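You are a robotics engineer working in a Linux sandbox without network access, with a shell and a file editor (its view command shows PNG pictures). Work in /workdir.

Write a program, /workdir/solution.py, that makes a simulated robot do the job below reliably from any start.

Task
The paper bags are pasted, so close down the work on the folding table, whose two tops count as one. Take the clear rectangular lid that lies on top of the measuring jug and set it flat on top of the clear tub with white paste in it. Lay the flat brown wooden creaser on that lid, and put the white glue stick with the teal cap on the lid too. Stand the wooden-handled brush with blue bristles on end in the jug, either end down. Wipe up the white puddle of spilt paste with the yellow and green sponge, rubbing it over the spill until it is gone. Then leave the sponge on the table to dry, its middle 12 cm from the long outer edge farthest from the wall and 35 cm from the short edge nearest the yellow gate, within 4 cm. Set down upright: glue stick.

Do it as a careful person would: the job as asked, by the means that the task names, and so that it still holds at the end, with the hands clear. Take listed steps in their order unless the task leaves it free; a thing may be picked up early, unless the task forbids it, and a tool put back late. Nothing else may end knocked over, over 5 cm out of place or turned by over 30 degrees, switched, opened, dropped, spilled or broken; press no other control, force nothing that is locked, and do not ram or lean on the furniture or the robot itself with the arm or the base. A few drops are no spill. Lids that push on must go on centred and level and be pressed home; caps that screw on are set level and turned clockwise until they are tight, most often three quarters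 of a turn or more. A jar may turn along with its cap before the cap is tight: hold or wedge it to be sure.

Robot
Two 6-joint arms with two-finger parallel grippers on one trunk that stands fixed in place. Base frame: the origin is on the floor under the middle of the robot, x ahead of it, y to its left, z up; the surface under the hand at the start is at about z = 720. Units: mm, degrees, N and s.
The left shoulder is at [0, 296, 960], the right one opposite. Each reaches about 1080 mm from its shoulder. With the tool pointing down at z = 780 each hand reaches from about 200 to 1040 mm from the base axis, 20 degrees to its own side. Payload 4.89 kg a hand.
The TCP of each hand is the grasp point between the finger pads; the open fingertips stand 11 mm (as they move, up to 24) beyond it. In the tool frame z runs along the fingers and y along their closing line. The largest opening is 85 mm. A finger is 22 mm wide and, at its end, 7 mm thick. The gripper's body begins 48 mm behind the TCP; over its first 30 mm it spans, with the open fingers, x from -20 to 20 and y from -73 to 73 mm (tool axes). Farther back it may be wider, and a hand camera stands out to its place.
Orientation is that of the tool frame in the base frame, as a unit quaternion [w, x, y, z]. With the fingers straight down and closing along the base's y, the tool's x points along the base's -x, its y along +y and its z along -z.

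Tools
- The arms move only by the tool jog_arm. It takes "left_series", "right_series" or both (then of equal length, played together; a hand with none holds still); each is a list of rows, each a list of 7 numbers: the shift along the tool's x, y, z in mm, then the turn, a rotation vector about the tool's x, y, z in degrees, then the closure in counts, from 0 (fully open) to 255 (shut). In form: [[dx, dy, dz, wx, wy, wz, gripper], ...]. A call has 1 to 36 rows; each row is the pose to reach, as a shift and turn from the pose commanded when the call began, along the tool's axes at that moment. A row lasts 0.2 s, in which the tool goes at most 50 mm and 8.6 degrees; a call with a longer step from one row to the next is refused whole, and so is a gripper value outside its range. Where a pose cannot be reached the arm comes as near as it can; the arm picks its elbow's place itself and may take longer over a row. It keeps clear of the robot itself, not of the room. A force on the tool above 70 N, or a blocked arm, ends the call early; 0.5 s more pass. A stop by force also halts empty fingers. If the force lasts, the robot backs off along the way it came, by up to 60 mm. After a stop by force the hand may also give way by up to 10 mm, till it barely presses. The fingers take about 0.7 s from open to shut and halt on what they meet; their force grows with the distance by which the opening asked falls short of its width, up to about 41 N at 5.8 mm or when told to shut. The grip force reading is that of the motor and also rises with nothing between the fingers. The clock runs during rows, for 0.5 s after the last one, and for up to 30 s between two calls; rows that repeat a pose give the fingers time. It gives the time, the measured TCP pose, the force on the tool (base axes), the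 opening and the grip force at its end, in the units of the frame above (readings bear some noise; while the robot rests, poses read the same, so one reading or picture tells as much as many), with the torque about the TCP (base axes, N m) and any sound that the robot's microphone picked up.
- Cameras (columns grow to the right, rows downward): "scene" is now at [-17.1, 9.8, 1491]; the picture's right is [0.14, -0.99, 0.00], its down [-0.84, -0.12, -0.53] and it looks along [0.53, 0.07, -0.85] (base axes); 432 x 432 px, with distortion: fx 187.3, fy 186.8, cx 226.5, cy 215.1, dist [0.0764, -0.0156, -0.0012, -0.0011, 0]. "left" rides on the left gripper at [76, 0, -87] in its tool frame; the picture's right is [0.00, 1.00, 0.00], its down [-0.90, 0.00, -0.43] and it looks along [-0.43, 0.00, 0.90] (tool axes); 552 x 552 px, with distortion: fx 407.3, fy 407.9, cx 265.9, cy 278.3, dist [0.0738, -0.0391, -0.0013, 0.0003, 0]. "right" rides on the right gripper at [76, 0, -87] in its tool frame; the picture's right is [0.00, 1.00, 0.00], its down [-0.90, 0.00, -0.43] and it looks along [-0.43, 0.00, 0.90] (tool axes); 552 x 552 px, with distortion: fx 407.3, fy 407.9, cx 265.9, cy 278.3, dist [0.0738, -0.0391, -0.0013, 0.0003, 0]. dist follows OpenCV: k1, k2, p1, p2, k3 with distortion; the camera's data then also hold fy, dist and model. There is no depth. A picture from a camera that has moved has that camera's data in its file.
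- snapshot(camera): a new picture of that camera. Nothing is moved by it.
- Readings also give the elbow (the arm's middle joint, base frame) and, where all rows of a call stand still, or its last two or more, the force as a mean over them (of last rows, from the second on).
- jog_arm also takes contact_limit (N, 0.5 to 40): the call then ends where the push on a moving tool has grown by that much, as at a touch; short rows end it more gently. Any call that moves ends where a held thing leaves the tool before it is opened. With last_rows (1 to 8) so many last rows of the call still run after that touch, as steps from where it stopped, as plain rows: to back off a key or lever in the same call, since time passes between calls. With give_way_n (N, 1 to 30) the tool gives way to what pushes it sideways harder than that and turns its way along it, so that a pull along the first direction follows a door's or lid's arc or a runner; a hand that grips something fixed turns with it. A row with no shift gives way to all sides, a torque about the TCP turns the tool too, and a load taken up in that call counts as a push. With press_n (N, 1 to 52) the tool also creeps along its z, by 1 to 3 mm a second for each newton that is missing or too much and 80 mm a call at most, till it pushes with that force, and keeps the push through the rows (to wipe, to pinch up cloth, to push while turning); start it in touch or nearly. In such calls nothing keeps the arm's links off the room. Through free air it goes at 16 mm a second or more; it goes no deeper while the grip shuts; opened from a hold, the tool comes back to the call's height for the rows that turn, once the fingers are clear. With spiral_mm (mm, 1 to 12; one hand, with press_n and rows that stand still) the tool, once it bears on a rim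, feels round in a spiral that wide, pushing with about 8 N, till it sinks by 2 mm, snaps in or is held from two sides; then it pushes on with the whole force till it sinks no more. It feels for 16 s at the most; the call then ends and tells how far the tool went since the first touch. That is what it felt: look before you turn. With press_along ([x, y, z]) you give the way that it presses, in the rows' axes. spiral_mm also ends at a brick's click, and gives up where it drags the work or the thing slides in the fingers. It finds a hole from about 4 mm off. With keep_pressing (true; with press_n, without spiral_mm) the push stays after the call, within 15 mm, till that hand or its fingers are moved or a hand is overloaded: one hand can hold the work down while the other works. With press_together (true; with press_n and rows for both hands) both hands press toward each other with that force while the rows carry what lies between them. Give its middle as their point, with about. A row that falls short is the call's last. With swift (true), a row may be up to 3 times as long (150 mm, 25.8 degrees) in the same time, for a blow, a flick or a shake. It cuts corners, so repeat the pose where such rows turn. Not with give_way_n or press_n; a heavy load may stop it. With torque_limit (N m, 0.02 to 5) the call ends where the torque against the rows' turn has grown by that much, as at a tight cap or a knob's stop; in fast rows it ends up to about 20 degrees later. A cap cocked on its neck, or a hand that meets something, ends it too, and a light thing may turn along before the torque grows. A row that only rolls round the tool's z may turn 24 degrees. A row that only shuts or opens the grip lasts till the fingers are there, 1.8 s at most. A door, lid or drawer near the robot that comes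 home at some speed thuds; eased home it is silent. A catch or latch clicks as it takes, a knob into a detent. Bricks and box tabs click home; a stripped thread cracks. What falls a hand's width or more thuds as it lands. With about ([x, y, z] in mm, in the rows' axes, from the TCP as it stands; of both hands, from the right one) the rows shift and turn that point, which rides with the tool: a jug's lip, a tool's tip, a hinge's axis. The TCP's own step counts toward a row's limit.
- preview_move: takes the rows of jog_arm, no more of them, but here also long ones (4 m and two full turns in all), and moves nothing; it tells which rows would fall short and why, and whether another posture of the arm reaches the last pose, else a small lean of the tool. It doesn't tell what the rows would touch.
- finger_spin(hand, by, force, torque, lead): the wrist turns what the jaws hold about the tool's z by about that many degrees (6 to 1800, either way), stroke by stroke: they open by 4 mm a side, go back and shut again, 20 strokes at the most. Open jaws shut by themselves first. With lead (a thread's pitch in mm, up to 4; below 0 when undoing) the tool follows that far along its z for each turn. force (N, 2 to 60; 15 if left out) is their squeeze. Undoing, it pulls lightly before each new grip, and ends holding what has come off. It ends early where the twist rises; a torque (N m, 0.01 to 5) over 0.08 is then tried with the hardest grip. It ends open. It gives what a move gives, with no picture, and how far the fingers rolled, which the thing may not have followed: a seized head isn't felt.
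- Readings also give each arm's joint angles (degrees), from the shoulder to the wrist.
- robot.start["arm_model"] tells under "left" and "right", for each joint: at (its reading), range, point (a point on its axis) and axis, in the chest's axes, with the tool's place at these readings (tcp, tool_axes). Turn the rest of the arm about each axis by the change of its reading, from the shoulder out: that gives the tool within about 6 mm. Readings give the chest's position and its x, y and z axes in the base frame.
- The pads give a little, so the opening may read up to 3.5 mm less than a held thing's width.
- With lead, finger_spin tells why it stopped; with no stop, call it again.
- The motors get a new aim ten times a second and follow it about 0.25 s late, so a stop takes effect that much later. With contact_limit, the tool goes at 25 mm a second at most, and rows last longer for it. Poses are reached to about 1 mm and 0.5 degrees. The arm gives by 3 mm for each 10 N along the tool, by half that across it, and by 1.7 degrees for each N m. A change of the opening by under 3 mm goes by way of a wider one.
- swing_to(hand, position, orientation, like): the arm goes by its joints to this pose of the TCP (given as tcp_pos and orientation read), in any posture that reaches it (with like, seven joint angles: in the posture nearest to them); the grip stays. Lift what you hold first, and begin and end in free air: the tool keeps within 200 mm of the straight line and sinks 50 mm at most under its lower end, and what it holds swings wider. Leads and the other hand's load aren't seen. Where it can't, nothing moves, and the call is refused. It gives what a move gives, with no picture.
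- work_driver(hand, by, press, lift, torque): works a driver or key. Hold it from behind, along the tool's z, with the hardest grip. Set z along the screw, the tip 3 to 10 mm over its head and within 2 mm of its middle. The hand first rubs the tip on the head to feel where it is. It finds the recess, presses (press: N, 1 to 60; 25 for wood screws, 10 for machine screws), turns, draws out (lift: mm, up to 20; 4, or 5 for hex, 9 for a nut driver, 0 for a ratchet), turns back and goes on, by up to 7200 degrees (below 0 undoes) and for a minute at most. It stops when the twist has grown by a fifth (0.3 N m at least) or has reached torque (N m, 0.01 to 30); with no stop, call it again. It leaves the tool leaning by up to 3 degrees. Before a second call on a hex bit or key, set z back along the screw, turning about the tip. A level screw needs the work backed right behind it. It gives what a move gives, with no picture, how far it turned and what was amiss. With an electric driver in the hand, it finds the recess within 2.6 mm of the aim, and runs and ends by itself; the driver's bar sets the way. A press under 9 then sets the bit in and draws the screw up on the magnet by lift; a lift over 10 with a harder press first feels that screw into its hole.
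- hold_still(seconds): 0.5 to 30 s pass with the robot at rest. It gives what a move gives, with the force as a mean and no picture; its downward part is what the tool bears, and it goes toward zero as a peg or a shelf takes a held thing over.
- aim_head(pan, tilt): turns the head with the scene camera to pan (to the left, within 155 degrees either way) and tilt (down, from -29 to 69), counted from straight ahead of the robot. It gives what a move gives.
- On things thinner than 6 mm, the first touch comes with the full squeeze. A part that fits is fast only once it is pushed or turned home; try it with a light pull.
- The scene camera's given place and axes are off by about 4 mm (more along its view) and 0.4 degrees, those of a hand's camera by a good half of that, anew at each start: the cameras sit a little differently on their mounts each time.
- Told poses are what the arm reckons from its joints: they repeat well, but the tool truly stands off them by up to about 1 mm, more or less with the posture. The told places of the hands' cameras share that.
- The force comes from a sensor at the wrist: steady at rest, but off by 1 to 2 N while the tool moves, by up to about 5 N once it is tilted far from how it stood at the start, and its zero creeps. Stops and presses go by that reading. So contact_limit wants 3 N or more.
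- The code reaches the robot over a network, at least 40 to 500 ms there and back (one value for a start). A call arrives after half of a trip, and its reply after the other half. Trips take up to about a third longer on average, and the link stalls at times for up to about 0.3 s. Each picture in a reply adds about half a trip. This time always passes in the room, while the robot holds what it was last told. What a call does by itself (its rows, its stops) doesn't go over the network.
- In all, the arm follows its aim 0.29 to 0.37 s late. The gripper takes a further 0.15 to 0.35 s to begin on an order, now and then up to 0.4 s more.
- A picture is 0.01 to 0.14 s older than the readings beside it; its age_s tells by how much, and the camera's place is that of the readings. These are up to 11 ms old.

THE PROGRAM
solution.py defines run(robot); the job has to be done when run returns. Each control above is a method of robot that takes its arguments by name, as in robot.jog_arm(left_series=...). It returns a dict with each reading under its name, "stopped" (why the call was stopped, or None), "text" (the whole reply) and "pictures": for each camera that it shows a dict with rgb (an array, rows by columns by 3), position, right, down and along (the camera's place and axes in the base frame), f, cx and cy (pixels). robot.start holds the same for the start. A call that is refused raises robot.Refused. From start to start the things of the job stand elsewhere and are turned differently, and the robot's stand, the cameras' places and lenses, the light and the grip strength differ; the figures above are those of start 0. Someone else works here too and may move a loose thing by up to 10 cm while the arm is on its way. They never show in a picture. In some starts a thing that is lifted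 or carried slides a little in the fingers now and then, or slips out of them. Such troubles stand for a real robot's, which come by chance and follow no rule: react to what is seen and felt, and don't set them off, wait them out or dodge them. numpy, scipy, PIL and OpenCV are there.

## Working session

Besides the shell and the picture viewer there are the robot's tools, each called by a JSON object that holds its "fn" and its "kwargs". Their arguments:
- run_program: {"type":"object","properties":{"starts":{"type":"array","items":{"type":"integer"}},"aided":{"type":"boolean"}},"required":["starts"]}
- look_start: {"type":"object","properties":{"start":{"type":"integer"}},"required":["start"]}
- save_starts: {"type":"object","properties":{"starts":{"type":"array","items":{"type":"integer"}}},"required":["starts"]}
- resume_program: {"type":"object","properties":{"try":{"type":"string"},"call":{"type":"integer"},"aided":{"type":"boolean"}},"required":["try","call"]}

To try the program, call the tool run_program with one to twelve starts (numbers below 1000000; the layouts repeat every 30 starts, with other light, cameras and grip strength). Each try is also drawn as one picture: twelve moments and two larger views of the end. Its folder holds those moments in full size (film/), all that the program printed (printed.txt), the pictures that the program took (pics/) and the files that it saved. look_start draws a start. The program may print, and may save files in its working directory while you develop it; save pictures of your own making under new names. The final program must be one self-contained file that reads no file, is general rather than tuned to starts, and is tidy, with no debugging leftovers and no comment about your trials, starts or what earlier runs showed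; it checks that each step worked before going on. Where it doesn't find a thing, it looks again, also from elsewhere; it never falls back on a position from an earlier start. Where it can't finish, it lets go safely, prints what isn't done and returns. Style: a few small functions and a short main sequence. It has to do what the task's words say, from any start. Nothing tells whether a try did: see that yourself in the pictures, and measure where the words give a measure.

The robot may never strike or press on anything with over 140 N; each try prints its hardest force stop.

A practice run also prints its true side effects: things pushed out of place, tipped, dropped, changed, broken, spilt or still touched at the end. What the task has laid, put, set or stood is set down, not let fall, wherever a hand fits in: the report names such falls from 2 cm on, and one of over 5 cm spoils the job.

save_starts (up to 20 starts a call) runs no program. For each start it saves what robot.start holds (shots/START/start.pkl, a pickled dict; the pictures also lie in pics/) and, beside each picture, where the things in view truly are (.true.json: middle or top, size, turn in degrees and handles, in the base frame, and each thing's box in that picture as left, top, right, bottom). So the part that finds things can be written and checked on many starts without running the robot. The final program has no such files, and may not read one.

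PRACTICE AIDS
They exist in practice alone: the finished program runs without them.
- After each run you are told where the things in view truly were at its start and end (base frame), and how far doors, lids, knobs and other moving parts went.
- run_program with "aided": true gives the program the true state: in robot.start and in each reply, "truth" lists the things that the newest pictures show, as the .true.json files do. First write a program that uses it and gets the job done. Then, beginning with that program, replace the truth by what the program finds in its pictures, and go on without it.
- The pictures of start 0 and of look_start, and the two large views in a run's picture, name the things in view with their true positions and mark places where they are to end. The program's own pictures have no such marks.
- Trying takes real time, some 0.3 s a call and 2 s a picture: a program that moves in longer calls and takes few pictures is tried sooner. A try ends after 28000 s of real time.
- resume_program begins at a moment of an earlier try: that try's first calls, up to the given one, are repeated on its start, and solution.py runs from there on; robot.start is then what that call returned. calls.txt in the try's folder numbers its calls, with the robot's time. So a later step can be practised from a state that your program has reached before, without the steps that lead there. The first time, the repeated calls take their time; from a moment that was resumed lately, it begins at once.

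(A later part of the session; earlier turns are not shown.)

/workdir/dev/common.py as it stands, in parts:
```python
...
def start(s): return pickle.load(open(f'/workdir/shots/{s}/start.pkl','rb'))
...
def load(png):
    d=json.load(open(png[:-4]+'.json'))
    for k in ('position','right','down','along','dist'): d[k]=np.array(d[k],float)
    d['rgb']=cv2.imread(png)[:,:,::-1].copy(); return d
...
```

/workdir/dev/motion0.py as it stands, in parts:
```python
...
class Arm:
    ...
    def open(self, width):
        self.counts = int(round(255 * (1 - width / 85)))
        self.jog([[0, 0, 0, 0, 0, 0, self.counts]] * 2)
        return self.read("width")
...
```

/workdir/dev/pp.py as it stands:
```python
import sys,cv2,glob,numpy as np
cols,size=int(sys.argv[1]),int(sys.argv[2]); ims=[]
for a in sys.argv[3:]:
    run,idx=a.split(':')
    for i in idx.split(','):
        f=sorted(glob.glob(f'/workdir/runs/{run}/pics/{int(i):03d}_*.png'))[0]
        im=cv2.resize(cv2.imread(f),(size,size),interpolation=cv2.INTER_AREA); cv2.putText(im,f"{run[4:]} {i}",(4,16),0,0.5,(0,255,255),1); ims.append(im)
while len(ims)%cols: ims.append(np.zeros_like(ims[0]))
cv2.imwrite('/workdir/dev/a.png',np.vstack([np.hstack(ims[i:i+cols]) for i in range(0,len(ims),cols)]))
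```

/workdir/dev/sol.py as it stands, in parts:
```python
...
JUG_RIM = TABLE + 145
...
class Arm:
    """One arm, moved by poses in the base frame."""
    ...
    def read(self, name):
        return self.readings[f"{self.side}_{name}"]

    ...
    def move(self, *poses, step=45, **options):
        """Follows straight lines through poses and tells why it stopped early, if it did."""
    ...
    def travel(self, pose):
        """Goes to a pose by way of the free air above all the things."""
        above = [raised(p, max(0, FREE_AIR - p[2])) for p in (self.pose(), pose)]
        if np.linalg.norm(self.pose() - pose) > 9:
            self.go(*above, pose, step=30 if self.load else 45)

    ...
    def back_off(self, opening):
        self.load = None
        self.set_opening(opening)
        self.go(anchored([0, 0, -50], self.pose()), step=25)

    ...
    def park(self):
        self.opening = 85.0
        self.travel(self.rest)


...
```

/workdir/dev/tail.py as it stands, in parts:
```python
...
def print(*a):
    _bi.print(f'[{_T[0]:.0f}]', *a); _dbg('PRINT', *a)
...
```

View /workdir/dev/a.png

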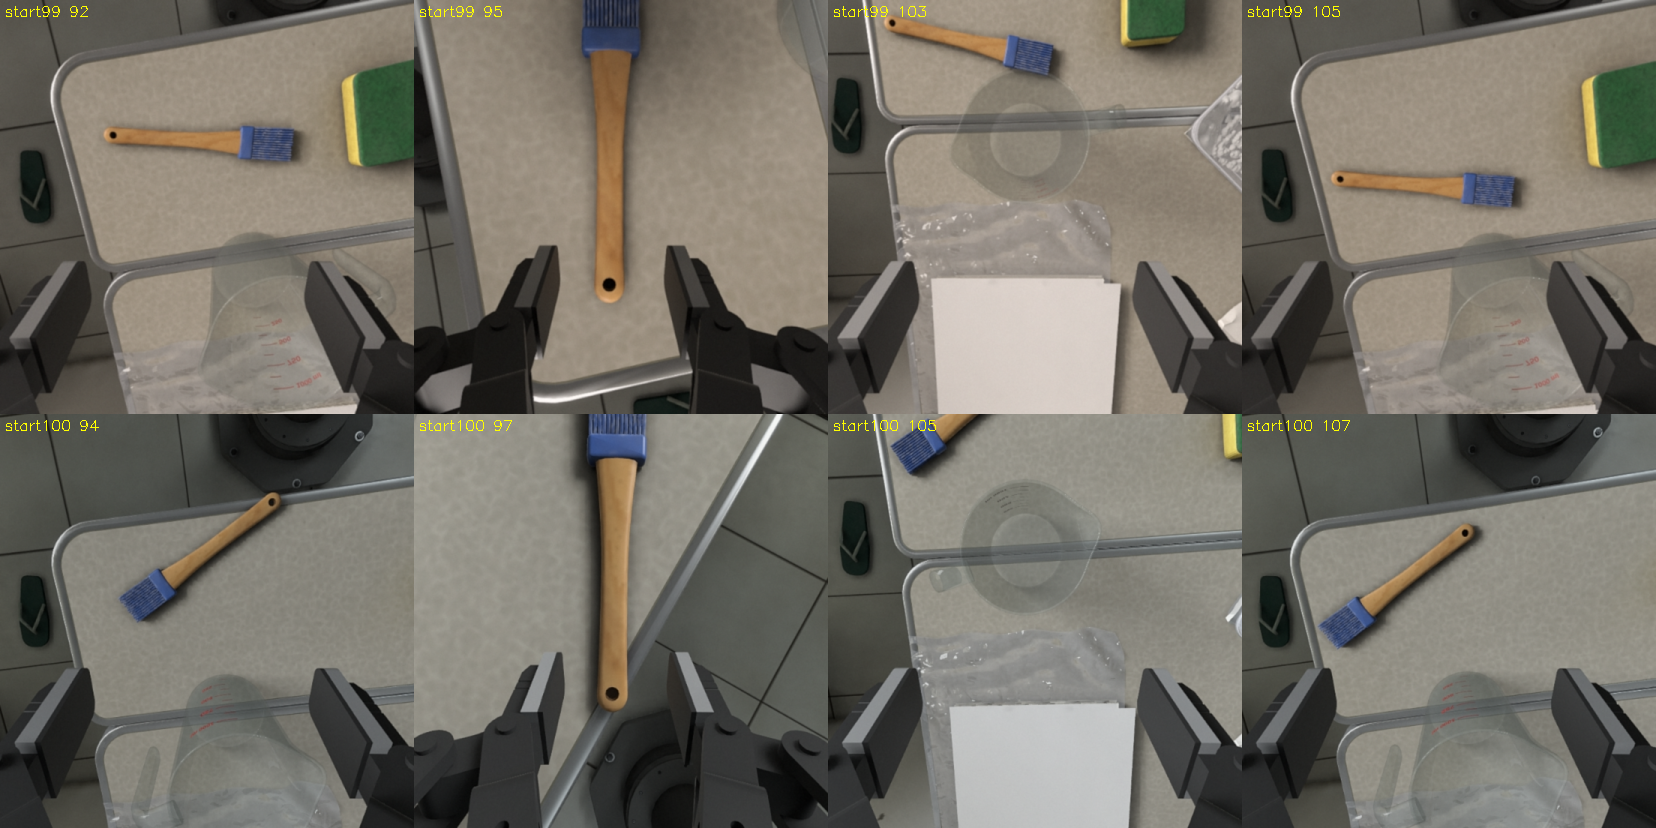

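{"fn": "run_program", "kwargs": {"starts": [109,110,111,112,113,114,115,116,117,118,119,120]}}

```text
start 109: the program ran to its end; ended at 355 s after 126 calls; force stops 0; side effects: none; picture: runs/040_start109/film.png
truly, at the start (base frame, mm): tub lid middle [651.0, -345.0, 868.0], turned -99.0 degrees; paste tub middle [647.0, 17.0, 747.0], turned 90.0 degrees; wooden creaser middle [582.0, 336.0, 724.0], turned 7.0 degrees; glue stick middle [961.0, 264.0, 768.0], turned -71.0 degrees; paste brush middle [414.0, -67.0, 726.0], turned -77.0 degrees; measuring jug middle [649.0, -359.0, 792.0], turned -99.0 degrees; sponge middle [581.0, -139.0, 736.0]; folding table top [811.0, 100.0, 720.0], turned -90.0 degrees
truly, at the end (base frame, mm): tub lid middle [649.0, 17.0, 777.0], turned -90.0 degrees; paste tub middle [647.0, 17.0, 747.0], turned 90.0 degrees; wooden creaser middle [648.0, 43.0, 781.0], turned -36.0 degrees; glue stick middle [675.0, -41.0, 825.0], turned -132.0 degrees; paste brush middle [686.0, -346.0, 823.0], turned 178.0 degrees; measuring jug middle [648.0, -359.0, 792.0], turned -99.0 degrees; sponge middle [505.0, -153.0, 736.0]; folding table top [811.0, 100.0, 720.0], turned -90.0 degrees

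start 110: the program ran to its end; ended at 365 s after 126 calls; force stops 0; side effects: none; picture: runs/040_start110/film.png
truly, at the start (base frame, mm): tub lid middle [636.0, -346.0, 868.0], turned -62.0 degrees; paste tub middle [667.0, 25.0, 747.0], turned -119.0 degrees; wooden creaser middle [660.0, 295.0, 724.0], turned 5.0 degrees; glue stick middle [885.0, 235.0, 768.0], turned -81.0 degrees; paste brush middle [434.0, -245.0, 726.0], turned 107.0 degrees; measuring jug middle [643.0, -359.0, 792.0], turned -62.0 degrees; sponge middle [468.0, -5.0, 736.0]; folding table top [811.0, 150.0, 720.0], turned -90.0 degrees
truly, at the end (base frame, mm): tub lid middle [666.0, 27.0, 777.0], turned -119.0 degrees; paste tub middle [667.0, 25.0, 747.0], turned -119.0 degrees; wooden creaser middle [649.0, 4.0, 781.0], turned -67.0 degrees; glue stick middle [672.0, 89.0, 825.0], turned -51.0 degrees; paste brush middle [671.0, -352.0, 823.0], turned 167.0 degrees; measuring jug middle [643.0, -358.0, 792.0], turned -62.0 degrees; sponge middle [505.0, -96.0, 736.0]; folding table top [811.0, 150.0, 720.0], turned -90.0 degrees

start 111: the program ran to its end; ended at 347 s after 125 calls; force stops 0; side effects: none; picture: runs/040_start111/film.png
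truly, at the start (base frame, mm): tub lid middle [542.0, -351.0, 868.0], turned 76.0 degrees; paste tub middle [689.0, -29.0, 747.0], turned -97.0 degrees; wooden creaser middle [833.0, 290.0, 724.0], turned -129.0 degrees; glue stick middle [624.0, 385.0, 768.0], turned -73.0 degrees; paste brush middle [370.0, -291.0, 726.0], turned 70.0 degrees; measuring jug middle [545.0, -337.0, 792.0], turned 76.0 degrees; sponge middle [366.0, 89.0, 736.0]; folding table top [761.0, 150.0, 720.0], turned -90.0 degrees
truly, at the end (base frame, mm): tub lid middle [690.0, -28.0, 777.0], turned 83.0 degrees; paste tub middle [689.0, -29.0, 747.0], turned -97.0 degrees; wooden creaser middle [698.0, -3.0, 781.0], turned 134.0 degrees; glue stick middle [660.0, -81.0, 825.0], turned -139.0 degrees; paste brush middle [582.0, -355.0, 825.0], turned -2.0 degrees; measuring jug middle [545.0, -337.0, 792.0], turned 76.0 degrees; sponge middle [451.0, -97.0, 736.0]; folding table top [761.0, 150.0, 720.0], turned -90.0 degrees

start 112: the program ran to its end; ended at 338 s after 126 calls; force stops 0; side effects: none; picture: runs/040_start112/film.png
truly, at the start (base frame, mm): tub lid middle [543.0, -356.0, 868.0], turned -92.0 degrees; paste tub middle [668.0, 52.0, 747.0], turned 11.0 degrees; wooden creaser middle [683.0, 240.0, 724.0], turned 141.0 degrees; glue stick middle [760.0, 327.0, 768.0], turned 98.0 degrees; paste brush middle [533.0, -143.0, 726.0], turned -32.0 degrees; measuring jug middle [543.0, -371.0, 792.0], turned -92.0 degrees; sponge middle [432.0, 64.0, 736.0]; folding table top [811.0, 150.0, 720.0], turned -90.0 degrees
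truly, at the end (base frame, mm): tub lid middle [670.0, 54.0, 777.0], turned 11.0 degrees; paste tub middle [668.0, 52.0, 747.0], turned 11.0 degrees; wooden creaser middle [698.0, 58.0, 781.0], turned 125.0 degrees; glue stick middle [610.0, 71.0, 825.0], turned 18.0 degrees; paste brush middle [577.0, -364.0, 823.0], turned 164.0 degrees; measuring jug middle [542.0, -371.0, 792.0], turned -92.0 degrees; sponge middle [508.0, -96.0, 736.0]; folding table top [811.0, 150.0, 720.0], turned -90.0 degrees

start 113: the program ran to its end; ended at 410 s after 147 calls; force stops 0; side effects: none; picture: runs/040_start113/film.png
truly, at the start (base frame, mm): tub lid middle [681.0, -366.0, 868.0], turned 123.0 degrees; paste tub middle [725.0, -82.0, 747.0], turned 164.0 degrees; wooden creaser middle [970.0, 248.0, 724.0], turned -103.0 degrees; glue stick middle [700.0, 344.0, 768.0], turned -138.0 degrees; paste brush middle [509.0, -308.0, 726.0], turned -92.0 degrees; measuring jug middle [673.0, -354.0, 792.0], turned 123.0 degrees; sponge middle [572.0, 54.0, 736.0]; folding table top [861.0, 100.0, 720.0], turned -90.0 degrees
truly, at the end (base frame, mm): tub lid middle [726.0, -79.0, 777.0], turned 164.0 degrees; paste tub middle [725.0, -82.0, 747.0], turned 164.0 degrees; wooden creaser middle [700.0, -74.0, 781.0], turned 159.0 degrees; glue stick middle [789.0, -70.0, 825.0], turned -123.0 degrees; paste brush middle [719.0, -366.0, 824.0], turned 179.0 degrees; measuring jug middle [673.0, -354.0, 792.0], turned 123.0 degrees; sponge middle [558.0, -152.0, 736.0]; folding table top [861.0, 100.0, 720.0], turned -90.0 degrees

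start 114: the program ran to its end; ended at 388 s after 125 calls; force stops 0; side effects: none; picture: runs/040_start114/film.png
truly, at the start (base frame, mm): tub lid middle [631.0, -226.0, 868.0], turned 94.0 degrees; paste tub middle [734.0, 60.0, 747.0], turned 76.0 degrees; wooden creaser middle [644.0, 508.0, 724.0], turned -101.0 degrees; glue stick middle [868.0, 103.0, 768.0], turned -77.0 degrees; paste brush middle [477.0, -91.0, 726.0], turned 67.0 degrees; measuring jug middle [630.0, -212.0, 792.0], turned 94.0 degrees; sponge middle [545.0, 110.0, 736.0]; folding table top [861.0, 200.0, 720.0], turned -90.0 degrees
truly, at the end (base frame, mm): tub lid middle [737.0, 58.0, 777.0], turned 75.0 degrees; paste tub middle [734.0, 60.0, 747.0], turned 76.0 degrees; wooden creaser middle [741.0, 80.0, 781.0], turned -52.0 degrees; glue stick middle [700.0, 5.0, 825.0], turned -92.0 degrees; paste brush middle [666.0, -228.0, 823.0], turned 179.0 degrees; measuring jug middle [630.0, -212.0, 792.0], turned 94.0 degrees; sponge middle [549.0, -47.0, 736.0]; folding table top [861.0, 200.0, 720.0], turned -90.0 degrees

start 115: the program ran to its end; ended at 334 s after 126 calls; force stops 0; side effects: none; picture: runs/040_start115/film.png
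truly, at the start (base frame, mm): tub lid middle [590.0, -303.0, 868.0], turned -143.0 degrees; paste tub middle [665.0, 132.0, 747.0], turned 16.0 degrees; wooden creaser middle [691.0, 318.0, 724.0], turned 78.0 degrees; glue stick middle [615.0, 401.0, 768.0], turned -8.0 degrees; paste brush middle [542.0, -134.0, 726.0], turned -7.0 degrees; measuring jug middle [578.0, -312.0, 792.0], turned -143.0 degrees; sponge middle [519.0, -16.0, 736.0]; folding table top [761.0, 150.0, 720.0], turned -90.0 degrees
truly, at the end (base frame, mm): tub lid middle [665.0, 133.0, 777.0], turned -163.0 degrees; paste tub middle [665.0, 132.0, 747.0], turned 16.0 degrees; wooden creaser middle [689.0, 141.0, 781.0], turned -50.0 degrees; glue stick middle [605.0, 142.0, 825.0], turned 6.0 degrees; paste brush middle [632.0, -302.0, 825.0], turned -180.0 degrees; measuring jug middle [578.0, -312.0, 792.0], turned -143.0 degrees; sponge middle [459.0, -101.0, 736.0]

start 116: the program ran to its end; ended at 327 s after 125 calls; force stops 0; side effects: none; picture: runs/040_start116/film.png
truly, at the start (base frame, mm): tub lid middle [615.0, -336.0, 868.0], turned -77.0 degrees; paste tub middle [702.0, 5.0, 747.0], turned 157.0 degrees; wooden creaser middle [665.0, 229.0, 724.0], turned -41.0 degrees; glue stick middle [756.0, 136.0, 768.0], turned 176.0 degrees; paste brush middle [449.0, -305.0, 726.0], turned -116.0 degrees; measuring jug middle [618.0, -350.0, 792.0], turned -77.0 degrees; sponge middle [448.0, 17.0, 736.0]; folding table top [811.0, 100.0, 720.0], turned -90.0 degrees
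truly, at the end (base frame, mm): tub lid middle [704.0, 5.0, 777.0], turned 157.0 degrees; paste tub middle [702.0, 5.0, 747.0], turned 157.0 degrees; wooden creaser middle [678.0, 16.0, 781.0], turned -61.0 degrees; glue stick middle [762.0, 4.0, 825.0], turned -178.0 degrees; paste brush middle [650.0, -334.0, 822.0], turned -179.0 degrees; measuring jug middle [619.0, -350.0, 792.0], turned -77.0 degrees; sponge middle [507.0, -147.0, 736.0]; folding table top [811.0, 100.0, 720.0], turned -90.0 degrees

start 117: the program ran to its end; ended at 429 s after 154 calls; force stops 0; side effects: none; picture: runs/040_start117/film.png
truly, at the start (base frame, mm): tub lid middle [553.0, -251.0, 868.0], turned -62.0 degrees; paste tub middle [684.0, 20.0, 747.0], turned 90.0 degrees; wooden creaser middle [571.0, 317.0, 724.0], turned 97.0 degrees; glue stick middle [864.0, 289.0, 768.0], turned 20.0 degrees; paste brush middle [411.0, -109.0, 726.0], turned -178.0 degrees; measuring jug middle [560.0, -264.0, 792.0], turned -62.0 degrees; sponge middle [495.0, 15.0, 736.0]; folding table top [761.0, 150.0, 720.0], turned -90.0 degrees
truly, at the end (base frame, mm): tub lid middle [682.0, 20.0, 777.0], turned -90.0 degrees; paste tub middle [684.0, 20.0, 747.0], turned 90.0 degrees; wooden creaser middle [683.0, 45.0, 781.0], turned 112.0 degrees; glue stick middle [659.0, -36.0, 825.0], turned -40.0 degrees; paste brush middle [589.0, -250.0, 824.0], turned 1.0 degrees; measuring jug middle [560.0, -264.0, 792.0], turned -62.0 degrees; sponge middle [457.0, -99.0, 736.0]; folding table top [761.0, 150.0, 720.0], turned -90.0 degrees
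Trying again: the fingers missed the brush
Trying again: the fingers missed the brush

start 118: the program ran to its end; ended at 426 s after 149 calls; force stops 0; side effects: jug was pushed out of place; picture: runs/040_start118/film.png
truly, at the start (base frame, mm): tub lid middle [526.0, -359.0, 868.0], turned 162.0 degrees; paste tub middle [729.0, -13.0, 747.0], turned -159.0 degrees; wooden creaser middle [919.0, 285.0, 724.0], turned -176.0 degrees; glue stick middle [691.0, 106.0, 768.0], turned -96.0 degrees; paste brush middle [558.0, -202.0, 726.0], turned 164.0 degrees; measuring jug middle [512.0, -355.0, 792.0], turned 162.0 degrees; sponge middle [427.0, 27.0, 736.0]; folding table top [811.0, 150.0, 720.0], turned -90.0 degrees
truly, at the end (base frame, mm): tub lid middle [728.0, -12.0, 777.0], turned -158.0 degrees; paste tub middle [729.0, -13.0, 747.0], turned -159.0 degrees; wooden creaser middle [755.0, -4.0, 781.0], turned 136.0 degrees; glue stick middle [668.0, -9.0, 825.0], turned -74.0 degrees; paste brush middle [657.0, -352.0, 822.0], turned 1.0 degrees; measuring jug middle [607.0, -347.0, 792.0], turned 160.0 degrees; sponge middle [502.0, -98.0, 736.0]; folding table top [811.0, 150.0, 720.0], turned -90.0 degrees
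Trying again: the jug was not found

start 119: the program ran to its end; ended at 385 s after 128 calls; force stops 0; side effects: none; picture: runs/040_start119/film.png
truly, at the start (base frame, mm): tub lid middle [614.0, -260.0, 868.0], turned 42.0 degrees; paste tub middle [655.0, 66.0, 747.0], turned 67.0 degrees; wooden creaser middle [619.0, 347.0, 724.0], turned 5.0 degrees; glue stick middle [806.0, 285.0, 768.0], turned -1.0 degrees; paste brush middle [442.0, -127.0, 726.0], turned 104.0 degrees; measuring jug middle [625.0, -250.0, 792.0], turned 42.0 degrees; sponge middle [473.0, 122.0, 736.0]; folding table top [811.0, 200.0, 720.0], turned -90.0 degrees
truly, at the end (base frame, mm): tub lid middle [657.0, 66.0, 777.0], turned 67.0 degrees; paste tub middle [655.0, 66.0, 747.0], turned 67.0 degrees; wooden creaser middle [642.0, 42.0, 781.0], turned -59.0 degrees; glue stick middle [655.0, 120.0, 825.0], turned 36.0 degrees; paste brush middle [645.0, -261.0, 823.0], turned -1.0 degrees; measuring jug middle [622.0, -250.0, 792.0], turned 42.0 degrees; sponge middle [505.0, -45.0, 736.0]; folding table top [811.0, 200.0, 720.0], turned -90.0 degrees

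start 120: the program ran to its end; ended at 337 s after 126 calls; force stops 0; side effects: none; picture: runs/040_start120/film.png
truly, at the start (base frame, mm): tub lid middle [593.0, -364.0, 868.0], turned 67.0 degrees; paste tub middle [646.0, 68.0, 747.0], turned -173.0 degrees; wooden creaser middle [626.0, 226.0, 724.0], turned 30.0 degrees; glue stick middle [854.0, 260.0, 768.0], turned 28.0 degrees; paste brush middle [557.0, -116.0, 726.0], turned -148.0 degrees; measuring jug middle [599.0, -351.0, 792.0], turned 67.0 degrees; sponge middle [385.0, -2.0, 736.0]; folding table top [761.0, 150.0, 720.0], turned -90.0 degrees
truly, at the end (base frame, mm): tub lid middle [645.0, 69.0, 777.0], turned -172.0 degrees; paste tub middle [646.0, 68.0, 747.0], turned -173.0 degrees; wooden creaser middle [615.0, 66.0, 781.0], turned -59.0 degrees; glue stick middle [702.0, 52.0, 825.0], turned 5.0 degrees; paste brush middle [622.0, -373.0, 823.0], turned -12.0 degrees; measuring jug middle [596.0, -350.0, 792.0], turned 67.0 degrees; sponge middle [453.0, -100.0, 736.0]; folding table top [761.0, 150.0, 720.0], turned -90.0 degrees
```

```bash
cd /workdir/dev; for s in 118 117 113; do ls ../runs/040_start$s/pics | grep png | sed 's/.png//' | tr '\n' ' '; echo; done; sed -n 70,125p ../runs/040_start118/calls.txt | tr '\n' ';'; ls ../runs/040_start118/film
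```

```text
000_left 000_right 000_scene 004_right 006_right 009_right 011_right 015_left 018_left 022_right 025_right 029_right 032_right 034_right 037_right 044_right 050_right 051_right 056_left 058_left 065_left 073_right 074_right 078_left 080_left 085_left 093_right 095_right 097_right 100_right 106_right 108_right 110_right 117_right 120_right 122_right 124_right 131_right 140_right 142_right 145_left 148_left 150_left 172_left 174_left 177_right 178_right 180_right 183_right 
000_left 000_right 000_scene 004_right 006_right 009_right 011_right 015_left 018_left 022_right 025_right 029_right 032_right 034_right 037_right 044_right 050_right 052_right 056_left 059_left 065_left 071_left 072_left 075_left 077_left 082_left 088_left 092_right 094_right 097_right 106_right 109_right 111_right 114_right 122_right 124_right 127_right 134_right 142_right 144_right 148_left 150_left 152_left 154_left 177_left 179_left 182_left 183_left 186_right 188_right 
000_left 000_right 000_scene 003_right 006_right 008_right 011_right 015_left 017_left 021_right 024_right 028_right 031_right 033_right 036_right 043_right 049_right 050_right 055_left 058_left 064_left 072_right 073_right 077_left 079_left 084_left 092_right 094_right 096_right 099_right 105_right 113_right 115_right 119_left 121_left 123_left 146_left 148_left 150_left 169_left 172_right 174_right 175_right 177_right 180_right 
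70 196.3 s jog_arm;71 196.6 s snapshot;72 200.9 s jog_arm;73 201.2 s snapshot;74 204.4 s jog_arm;75 204.6 s snapshot;76 209.8 s jog_arm;77 210.0 s snapshot;78 214.3 s jog_arm;79 215.5 s jog_arm;80 217.5 s jog_arm;81 223.7 s jog_arm;82 223.9 s snapshot;83 226.8 s jog_arm;84 227.1 s snapshot;85 229.9 s jog_arm;86 230.1 s snapshot;87 238.7 s jog_arm;88 241.9 s jog_arm;89 243.8 s jog_arm;90 245.3 s jog_arm;91 248.4 s jog_arm;92 248.7 s snapshot;93 251.3 s jog_arm;94 251.6 s snapshot;95 254.4 s jog_arm;96 254.7 s snapshot;97 262.8 s jog_arm;98 263.0 s snapshot;99 267.3 s jog_arm;100 268.6 s jog_arm;101 270.2 s jog_arm;102 278.7 s jog_arm;103 281.2 s jog_arm;104 281.4 s snapshot;105 286.1 s jog_arm;106 294.9 s jog_arm;107 297.3 s jog_arm;108 299.0 s jog_arm;109 300.5 s jog_arm;110 303.1 s jog_arm;111 303.4 s snapshot;112 305.8 s jog_arm;113 306.0 s snapshot;114 309.1 s jog_arm;115 312.1 s jog_arm;116 312.4 s snapshot;117 315.2 s jog_arm;118 315.5 s snapshot;119 318.7 s jog_arm;120 318.9 s snapshot;121 322.9 s jog_arm;122 324.8 s jog_arm;123 330.5 s jog_arm;124 333.4 s jog_arm;125 341.5 s jog_arm;00_0s.png
01_18s.png
02_65s.png
03_87s.png
04_106s.png
05_136s.png
06_173s.png
07_210s.png
08_251s.png
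09_297s.png
10_381s.png
11_426s.png
```

View /workdir/runs/040_start118/film.png

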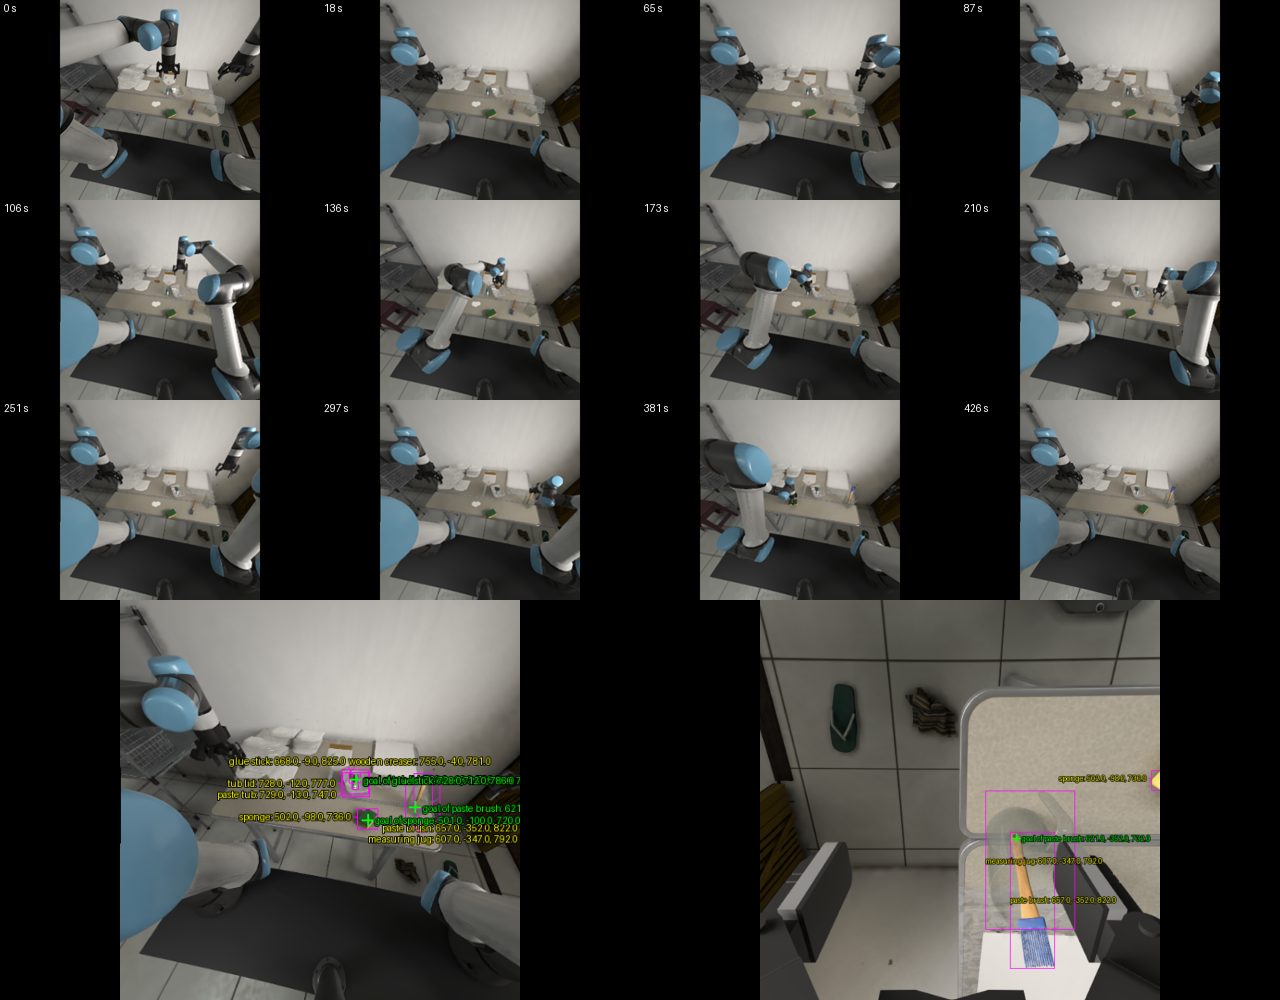

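```bash
cd /workdir/dev; python pp.py 4 414 040_start118:93,95,97,100,106,108,110,117,120,122,124,131; python - <<'E'
import json,glob,numpy as np
for n in (93,95,97,100,106,108,110,117,120,122,124,131):
    p=json.load(open(glob.glob(f'../runs/040_start118/pics/{n:03d}_*.json')[0])); print(n,p['position'],np.round(p['along'],2),np.round(p['right'],2))
E
```

```text
93 [693.5, -27.7, 1079.1] [ 0.3   0.11 -0.95] [-0.36  0.93 -0.  ]
95 [524.5, -361.7, 1154.8] [ 0.21 -0.03 -0.98] [0.16 0.99 0.01]
97 [559.6, -204.8, 1078.6] [ 0.21  0.03 -0.98] [-0.16  0.99 -0.  ]
100 [623.0, -220.8, 910.5] [-0.07  0.02 -1.  ] [ 0.28  0.96 -0.  ]
106 [586.1, -398.5, 1034.2] [-0.06  0.04 -1.  ] [0.53 0.85 0.01]
108 [478.7, -434.5, 1154.3] [ 0.18 -0.12 -0.98] [0.54 0.84 0.  ]
110 [512.4, -447.5, 1259.6] [ 0.22 -0.03 -0.98] [ 0.16  0.99 -0.  ]
117 [527.7, -359.3, 1154.0] [ 0.21 -0.03 -0.98] [ 0.16  0.99 -0.  ]
120 [622.7, -351.6, 1155.1] [ 0.22 -0.03 -0.98] [ 0.11  0.99 -0.  ]
122 [561.7, -202.9, 1079.9] [ 0.21  0.03 -0.98] [-0.15  0.99  0.  ]
124 [493.2, -184.1, 909.2] [ 0.33 -0.09 -0.94] [-0.27 -0.96 -0.  ]
131 [698.8, -350.3, 1034.3] [-0.33 -0.01 -0.94] [-0.02  1.   -0.01]
```

View /workdir/dev/a.png

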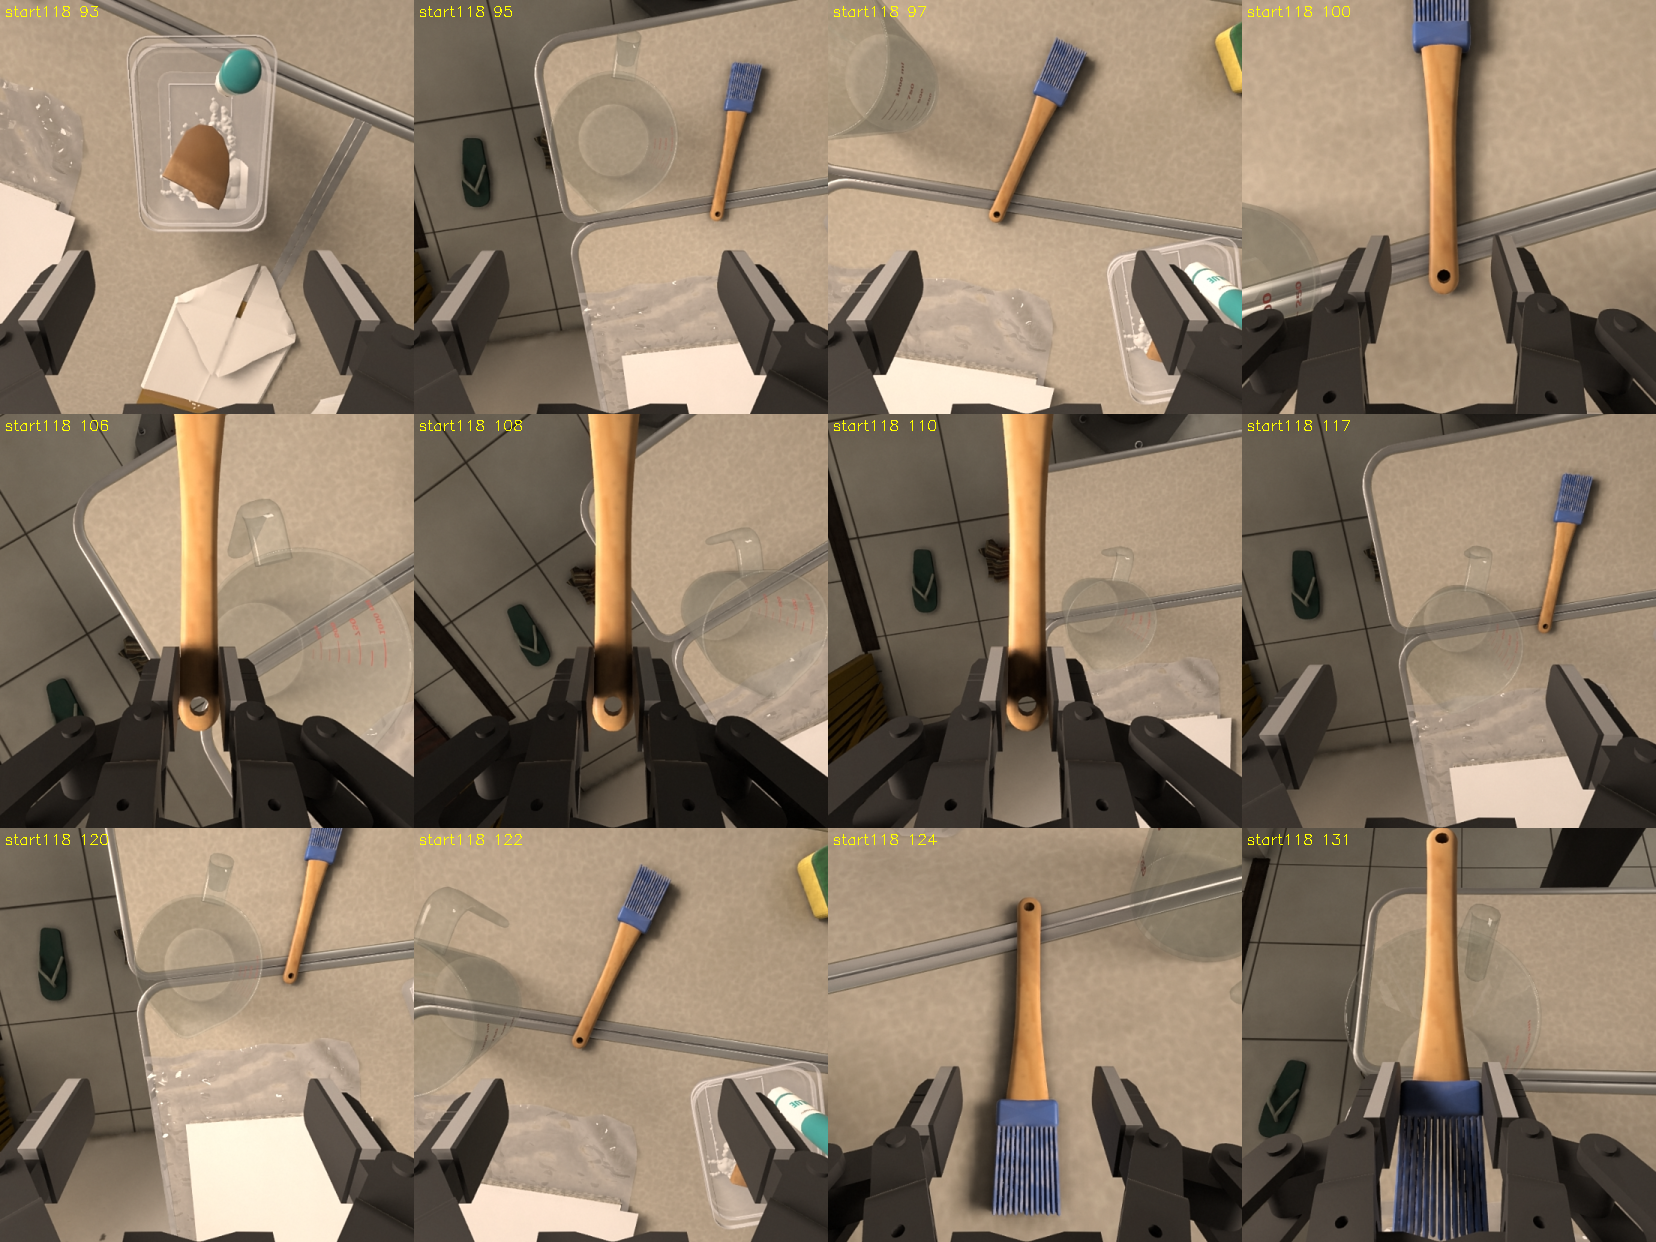

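```bash
cd /workdir; cat > solution.py <<'E'
def run(robot):
    print(robot.start["text"][:1500])
    robot.hold_still(seconds=8)
    robot.snapshot(camera="scene")
    robot.snapshot(camera="right")
E
```

```text
(no output)
```

{"fn": "resume_program", "kwargs": {"try": "040_start118", "call": 75}}

```text
start 118: the program ran to its end; ended at 214 s after 3 calls; force stops 0; side effects: sponge was laid on the spill, not wiped over it; picture: runs/041_start118/film.png
truly, at the start (base frame, mm): tub lid middle [526.0, -359.0, 868.0], turned 162.0 degrees; paste tub middle [729.0, -13.0, 747.0], turned -159.0 degrees; wooden creaser middle [919.0, 285.0, 724.0], turned -176.0 degrees; glue stick middle [691.0, 106.0, 768.0], turned -96.0 degrees; paste brush middle [558.0, -202.0, 726.0], turned 164.0 degrees; measuring jug middle [512.0, -355.0, 792.0], turned 162.0 degrees; sponge middle [427.0, 27.0, 736.0]; folding table top [811.0, 150.0, 720.0], turned -90.0 degrees
truly, at the end (base frame, mm): tub lid middle [728.0, -12.0, 777.0], turned -158.0 degrees; paste tub middle [729.0, -13.0, 747.0], turned -159.0 degrees; wooden creaser middle [755.0, -4.0, 781.0], turned 136.0 degrees; glue stick middle [668.0, -9.0, 825.0], turned -74.0 degrees; paste brush middle [558.0, -202.0, 726.0], turned 164.0 degrees; measuring jug middle [512.0, -355.0, 792.0], turned 162.0 degrees; sponge middle [427.0, 27.0, 736.0]; folding table top [811.0, 150.0, 720.0], turned -90.0 degrees
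taken
```

{"fn": "resume_program", "kwargs": {"try": "040_start118", "call": 76}}

```text
start 118: the program ran to its end; ended at 219 s after 3 calls; force stops 0; side effects: jug was pushed out of place; jug is still touched; sponge was laid on the spill, not wiped over it; picture: runs/042_start118/film.png
truly, at the start (base frame, mm): tub lid middle [526.0, -359.0, 868.0], turned 162.0 degrees; paste tub middle [729.0, -13.0, 747.0], turned -159.0 degrees; wooden creaser middle [919.0, 285.0, 724.0], turned -176.0 degrees; glue stick middle [691.0, 106.0, 768.0], turned -96.0 degrees; paste brush middle [558.0, -202.0, 726.0], turned 164.0 degrees; measuring jug middle [512.0, -355.0, 792.0], turned 162.0 degrees; sponge middle [427.0, 27.0, 736.0]; folding table top [811.0, 150.0, 720.0], turned -90.0 degrees
truly, at the end (base frame, mm): tub lid middle [728.0, -12.0, 777.0], turned -158.0 degrees; paste tub middle [729.0, -13.0, 747.0], turned -159.0 degrees; wooden creaser middle [755.0, -4.0, 781.0], turned 136.0 degrees; glue stick middle [668.0, -9.0, 825.0], turned -74.0 degrees; paste brush middle [558.0, -202.0, 726.0], turned 164.0 degrees; measuring jug middle [609.0, -345.0, 792.0], turned 162.0 degrees; sponge middle [427.0, 27.0, 736.0]; folding table top [811.0, 150.0, 720.0], turned -90.0 degrees; clear plastic wrapper middle [987.0, -291.0, 720.0]; paper sheet middle [1050.0, -280.0, 733.0], its own corners [[861.0, -149.0, 733.0], [853.0, -399.0, 733.0], [1239.0, -412.0, 733.0], [1247.0, -162.0, 733.0]], 100% lying open; paper stack middle [1050.0, -275.0, 726.0], turned -92.0 degrees; top paper sheet middle [1057.0, -254.0, 733.0], its own corners [[870.0, -121.0, 733.0], [859.0, -371.0, 733.0], [1244.0, -388.0, 733.0],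 [1255.0, -138.0, 733.0]], 100% lying open
time: 209.8
left_tcp_pos: [419.4, 459.2, 1081.3]
left_orientation: [-0.002, 0.0, 1.0, 0.0]
left_force: [0.1, 0.0, -0.4]
left_wrist_torque: [0.0, 0.02, -0.03]
left_width: 85.2
left_grip_force: 0.2
left_joint angles: [-27.9, -21.2, 0.0, 115.9, 94.5, 90.1, -27.8]
left_elbow: [-71.8, 341.9, 1356.0]
right_tcp_pos: [644.3, -226.8, 797.8]
right_orientation: [-0.256, 0.136, 0.957, 0.034]
right_force: [0.1, 0.0, 0.1]
right_wrist_torque: [0.02, 0.03, 0.03]
right_width: 43.9
right_grip_force: 0.1
right_joint angles: [2.2, 43.1, 0.0, 80.1, 94.5, 81.3, 16.0]
right_elbow: [350.0, -401.9, 1269.9]
right joints allow a turn about the tool's z of: [160.0, -190.0]
chest position: [0.1, 0.1, 960.1]
chest axes: [[1.0, 0.0, 0.0], [0.0, 1.0, 0.0], [0.0, 0.0, 1.0]]
head pan, tilt: [10.0, 51.3]
```

```bash
cd /workdir; ls runs/042_start118/pics runs/041_start118/pics; python - <<'E'
import cv2,glob,numpy as np
ims=[]
for r in ('041','042'):
    f=sorted(glob.glob(f'runs/{r}_start118/pics/*scene.png'))[-1]
    im=cv2.imread(f)[100:330,200:432]; ims.append(cv2.resize(im,(700,694),interpolation=cv2.INTER_CUBIC))
cv2.imwrite('dev/a.png',np.hstack(ims))
E
cat dev/sol.py > solution.py; cat >> solution.py <<'E'


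def run(robot):
    robot.start.update(robot.hold_still(seconds=0.5))
    arm = Arm(robot, "right"); arm.opening = 44
    here = arm.pose(); goal = np.array([644.3, -226.8, 797.8, -16, -30])
    top = np.r_[goal[:2], 975, goal[3:]]
    for pose in [here / 2 + top / 2, top] + [np.r_[goal[:2], z, goal[3:]] for z in (940, 910, 880, 855, 830, 810, 798)]:
        arm.move(pose)
        r = robot.snapshot(camera="scene")
        jug = [(t["centre"], t["yaw"]) for t in r["truth"] if "jug" in t["name"]]
        print(np.round(arm.pose()), arm.readings["time"], arm.read("force"), arm.read("joint angles"), jug)
E
```

```text
runs/041_start118/pics:
098_right.json
098_right.png
101_scene.json
101_scene.png
102_right.json
102_right.png

runs/042_start118/pics:
103_scene.json
103_scene.png
104_right.json
104_right.png
```

View /workdir/dev/a.png

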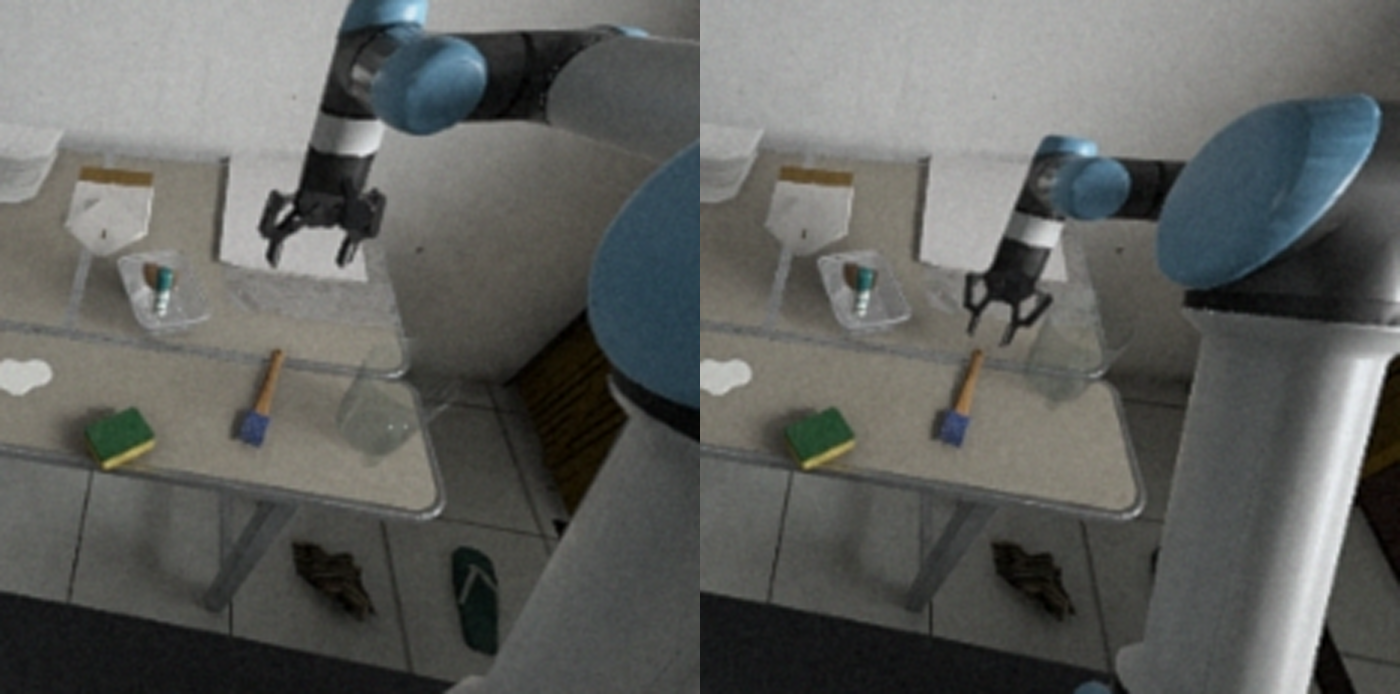

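{"fn": "resume_program", "kwargs": {"try": "040_start118", "call": 75, "aided": true}}

```text
start 118: the program ran to its end; ended at 222 s after 19 calls; force stops 0; side effects: jug is still touched; sponge was laid on the spill, not wiped over it; picture: runs/043_start118/film.png
truly, at the start (base frame, mm): tub lid middle [526.0, -359.0, 868.0], turned 162.0 degrees; paste tub middle [729.0, -13.0, 747.0], turned -159.0 degrees; wooden creaser middle [919.0, 285.0, 724.0], turned -176.0 degrees; glue stick middle [691.0, 106.0, 768.0], turned -96.0 degrees; paste brush middle [558.0, -202.0, 726.0], turned 164.0 degrees; measuring jug middle [512.0, -355.0, 792.0], turned 162.0 degrees; sponge middle [427.0, 27.0, 736.0]; folding table top [811.0, 150.0, 720.0], turned -90.0 degrees
truly, at the end (base frame, mm): tub lid middle [728.0, -12.0, 777.0], turned -158.0 degrees; paste tub middle [729.0, -13.0, 747.0], turned -159.0 degrees; wooden creaser middle [755.0, -4.0, 781.0], turned 136.0 degrees; glue stick middle [668.0, -9.0, 825.0], turned -74.0 degrees; paste brush middle [558.0, -202.0, 726.0], turned 164.0 degrees; measuring jug middle [603.0, -344.0, 792.0], turned 158.0 degrees; sponge middle [427.0, 27.0, 736.0]; folding table top [811.0, 150.0, 720.0], turned -90.0 degrees; clear plastic wrapper middle [987.0, -291.0, 720.0]; paper sheet middle [1050.0, -280.0, 733.0], its own corners [[861.0, -149.0, 733.0], [853.0, -399.0, 733.0], [1239.0, -412.0, 733.0], [1247.0, -162.0, 733.0]], 100% lying open; paper stack middle [1050.0, -275.0, 726.0], turned -92.0 degrees; top paper sheet middle [1057.0, -254.0, 733.0], its own corners [[870.0, -121.0, 733.0], [859.0, -371.0, 733.0], [1244.0, -388.0, 733.0], [1255.0, -138.0, 733.0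]], 100% lying open
[ 628. -211.  976.   -3.  -21.] 207.7 [-0.5, 0.2, 0.0] [6.1, 28.2, 0.0, 76.1, 83.3, 86.8, 8.9] [([512.0, -355.0, 792.0], 162.0)]
[ 644. -227.  975.  -16.  -30.] 209.7 [-0.3, 0.1, -0.4] [2.0, 33.5, 0.0, 68.6, 73.3, 81.0, 15.7] [([512.0, -355.0, 792.0], 162.0)]
[ 644. -227.  940.  -16.  -30.] 211.4 [-0.3, -0.2, -0.1] [2.1, 34.7, 0.0, 71.8, 77.8, 81.0, 15.7] [([512.0, -355.0, 792.0], 162.0)]
[ 644. -227.  909.  -16.  -30.] 213.1 [0.3, 0.6, 0.2] [2.1, 36.4, 0.0, 73.8, 81.1, 81.0, 15.7] [([608.0, -337.0, 792.0], 160.0)]
[ 645. -227.  880.  -16.  -30.] 214.8 [-0.3, 0.2, 0.5] [2.2, 37.6, 0.0, 76.3, 85.4, 81.4, 16.1] [([608.0, -337.0, 792.0], 160.0)]
[ 644. -226.  855.  -16.  -30.] 216.4 [0.2, -0.1, 0.6] [2.1, 39.3, 0.0, 77.4, 87.7, 81.0, 15.8] [([608.0, -337.0, 792.0], 160.0)]
[ 645. -226.  830.  -16.  -30.] 218.1 [-0.2, -0.1, 0.4] [2.0, 40.6, 0.0, 79.2, 91.4, 80.8, 16.1] [([608.0, -337.0, 792.0], 160.0)]
[ 646. -227.  823.  -16.  -29.] 219.7 [-2.6, 5.0, 32.1] [3.1, 41.7, 0.0, 78.3, 91.7, 83.7, 18.6] [([609.0, -336.0, 793.0], 160.0)]
[ 642. -226.  785.  -16.  -31.] 221.3 [0.5, 0.3, 0.3] [1.2, 44.0, 0.0, 81.0, 95.4, 78.7, 13.0] [([603.0, -344.0, 792.0], 158.0)]
```

```bash
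cd /workdir; cat dev/sol.py > solution.py; cat >> solution.py <<'E'


def run(robot):
    robot.start.update(robot.hold_still(seconds=0.5))
    arm = Arm(robot, "right"); arm.opening = 44
    goal = np.array([644.3, -226.8, 797.8, -16, -30])
    arm.travel(np.r_[goal[:2], JUG_RIM + 40, goal[3:]])
    for k in range(2):
        r = robot.snapshot(camera="scene")
        jug = [(t["centre"], t["yaw"]) for t in r["truth"] if "jug" in t["name"]]
        print(np.round(arm.pose()), arm.readings["time"], arm.read("force"), jug)
        if k == 0: print(arm.move(goal, contact_limit=5))
    arm.back_off(44); arm.park()
E
cd dev; python pp.py 4 414 040_start117:94,97,106,109,111,114,122,124,127 040_start113:146,148,169
```

```text
(no output)
```

{"fn": "resume_program", "kwargs": {"try": "040_start118", "call": 75, "aided": true}}

```text
start 118: the program ran to its end; ended at 220 s after 8 calls; force stops 0; side effects: sponge was laid on the spill, not wiped over it; picture: runs/044_start118/film.png
truly, at the start (base frame, mm): tub lid middle [526.0, -359.0, 868.0], turned 162.0 degrees; paste tub middle [729.0, -13.0, 747.0], turned -159.0 degrees; wooden creaser middle [919.0, 285.0, 724.0], turned -176.0 degrees; glue stick middle [691.0, 106.0, 768.0], turned -96.0 degrees; paste brush middle [558.0, -202.0, 726.0], turned 164.0 degrees; measuring jug middle [512.0, -355.0, 792.0], turned 162.0 degrees; sponge middle [427.0, 27.0, 736.0]; folding table top [811.0, 150.0, 720.0], turned -90.0 degrees
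truly, at the end (base frame, mm): tub lid middle [728.0, -12.0, 777.0], turned -158.0 degrees; paste tub middle [729.0, -13.0, 747.0], turned -159.0 degrees; wooden creaser middle [755.0, -4.0, 781.0], turned 136.0 degrees; glue stick middle [668.0, -9.0, 825.0], turned -74.0 degrees; paste brush middle [558.0, -202.0, 726.0], turned 164.0 degrees; measuring jug middle [608.0, -337.0, 792.0], turned 160.0 degrees; sponge middle [427.0, 27.0, 736.0]; folding table top [811.0, 150.0, 720.0], turned -90.0 degrees
[ 644. -227.  906.  -16.  -30.] 208.7 [-0.1, 0.1, 0.1] [([608.0, -337.0, 792.0], 160.0)]
stopped in row 3 (right hand): the force on the tool changed by as much as was asked; the commanded pose now lies on the row's line, as far along as the tool got
[ 645. -226.  826.  -16.  -30.] 213.4 [0.1, 0.1, 0.1] [([608.0, -337.0, 792.0], 160.0)]
```

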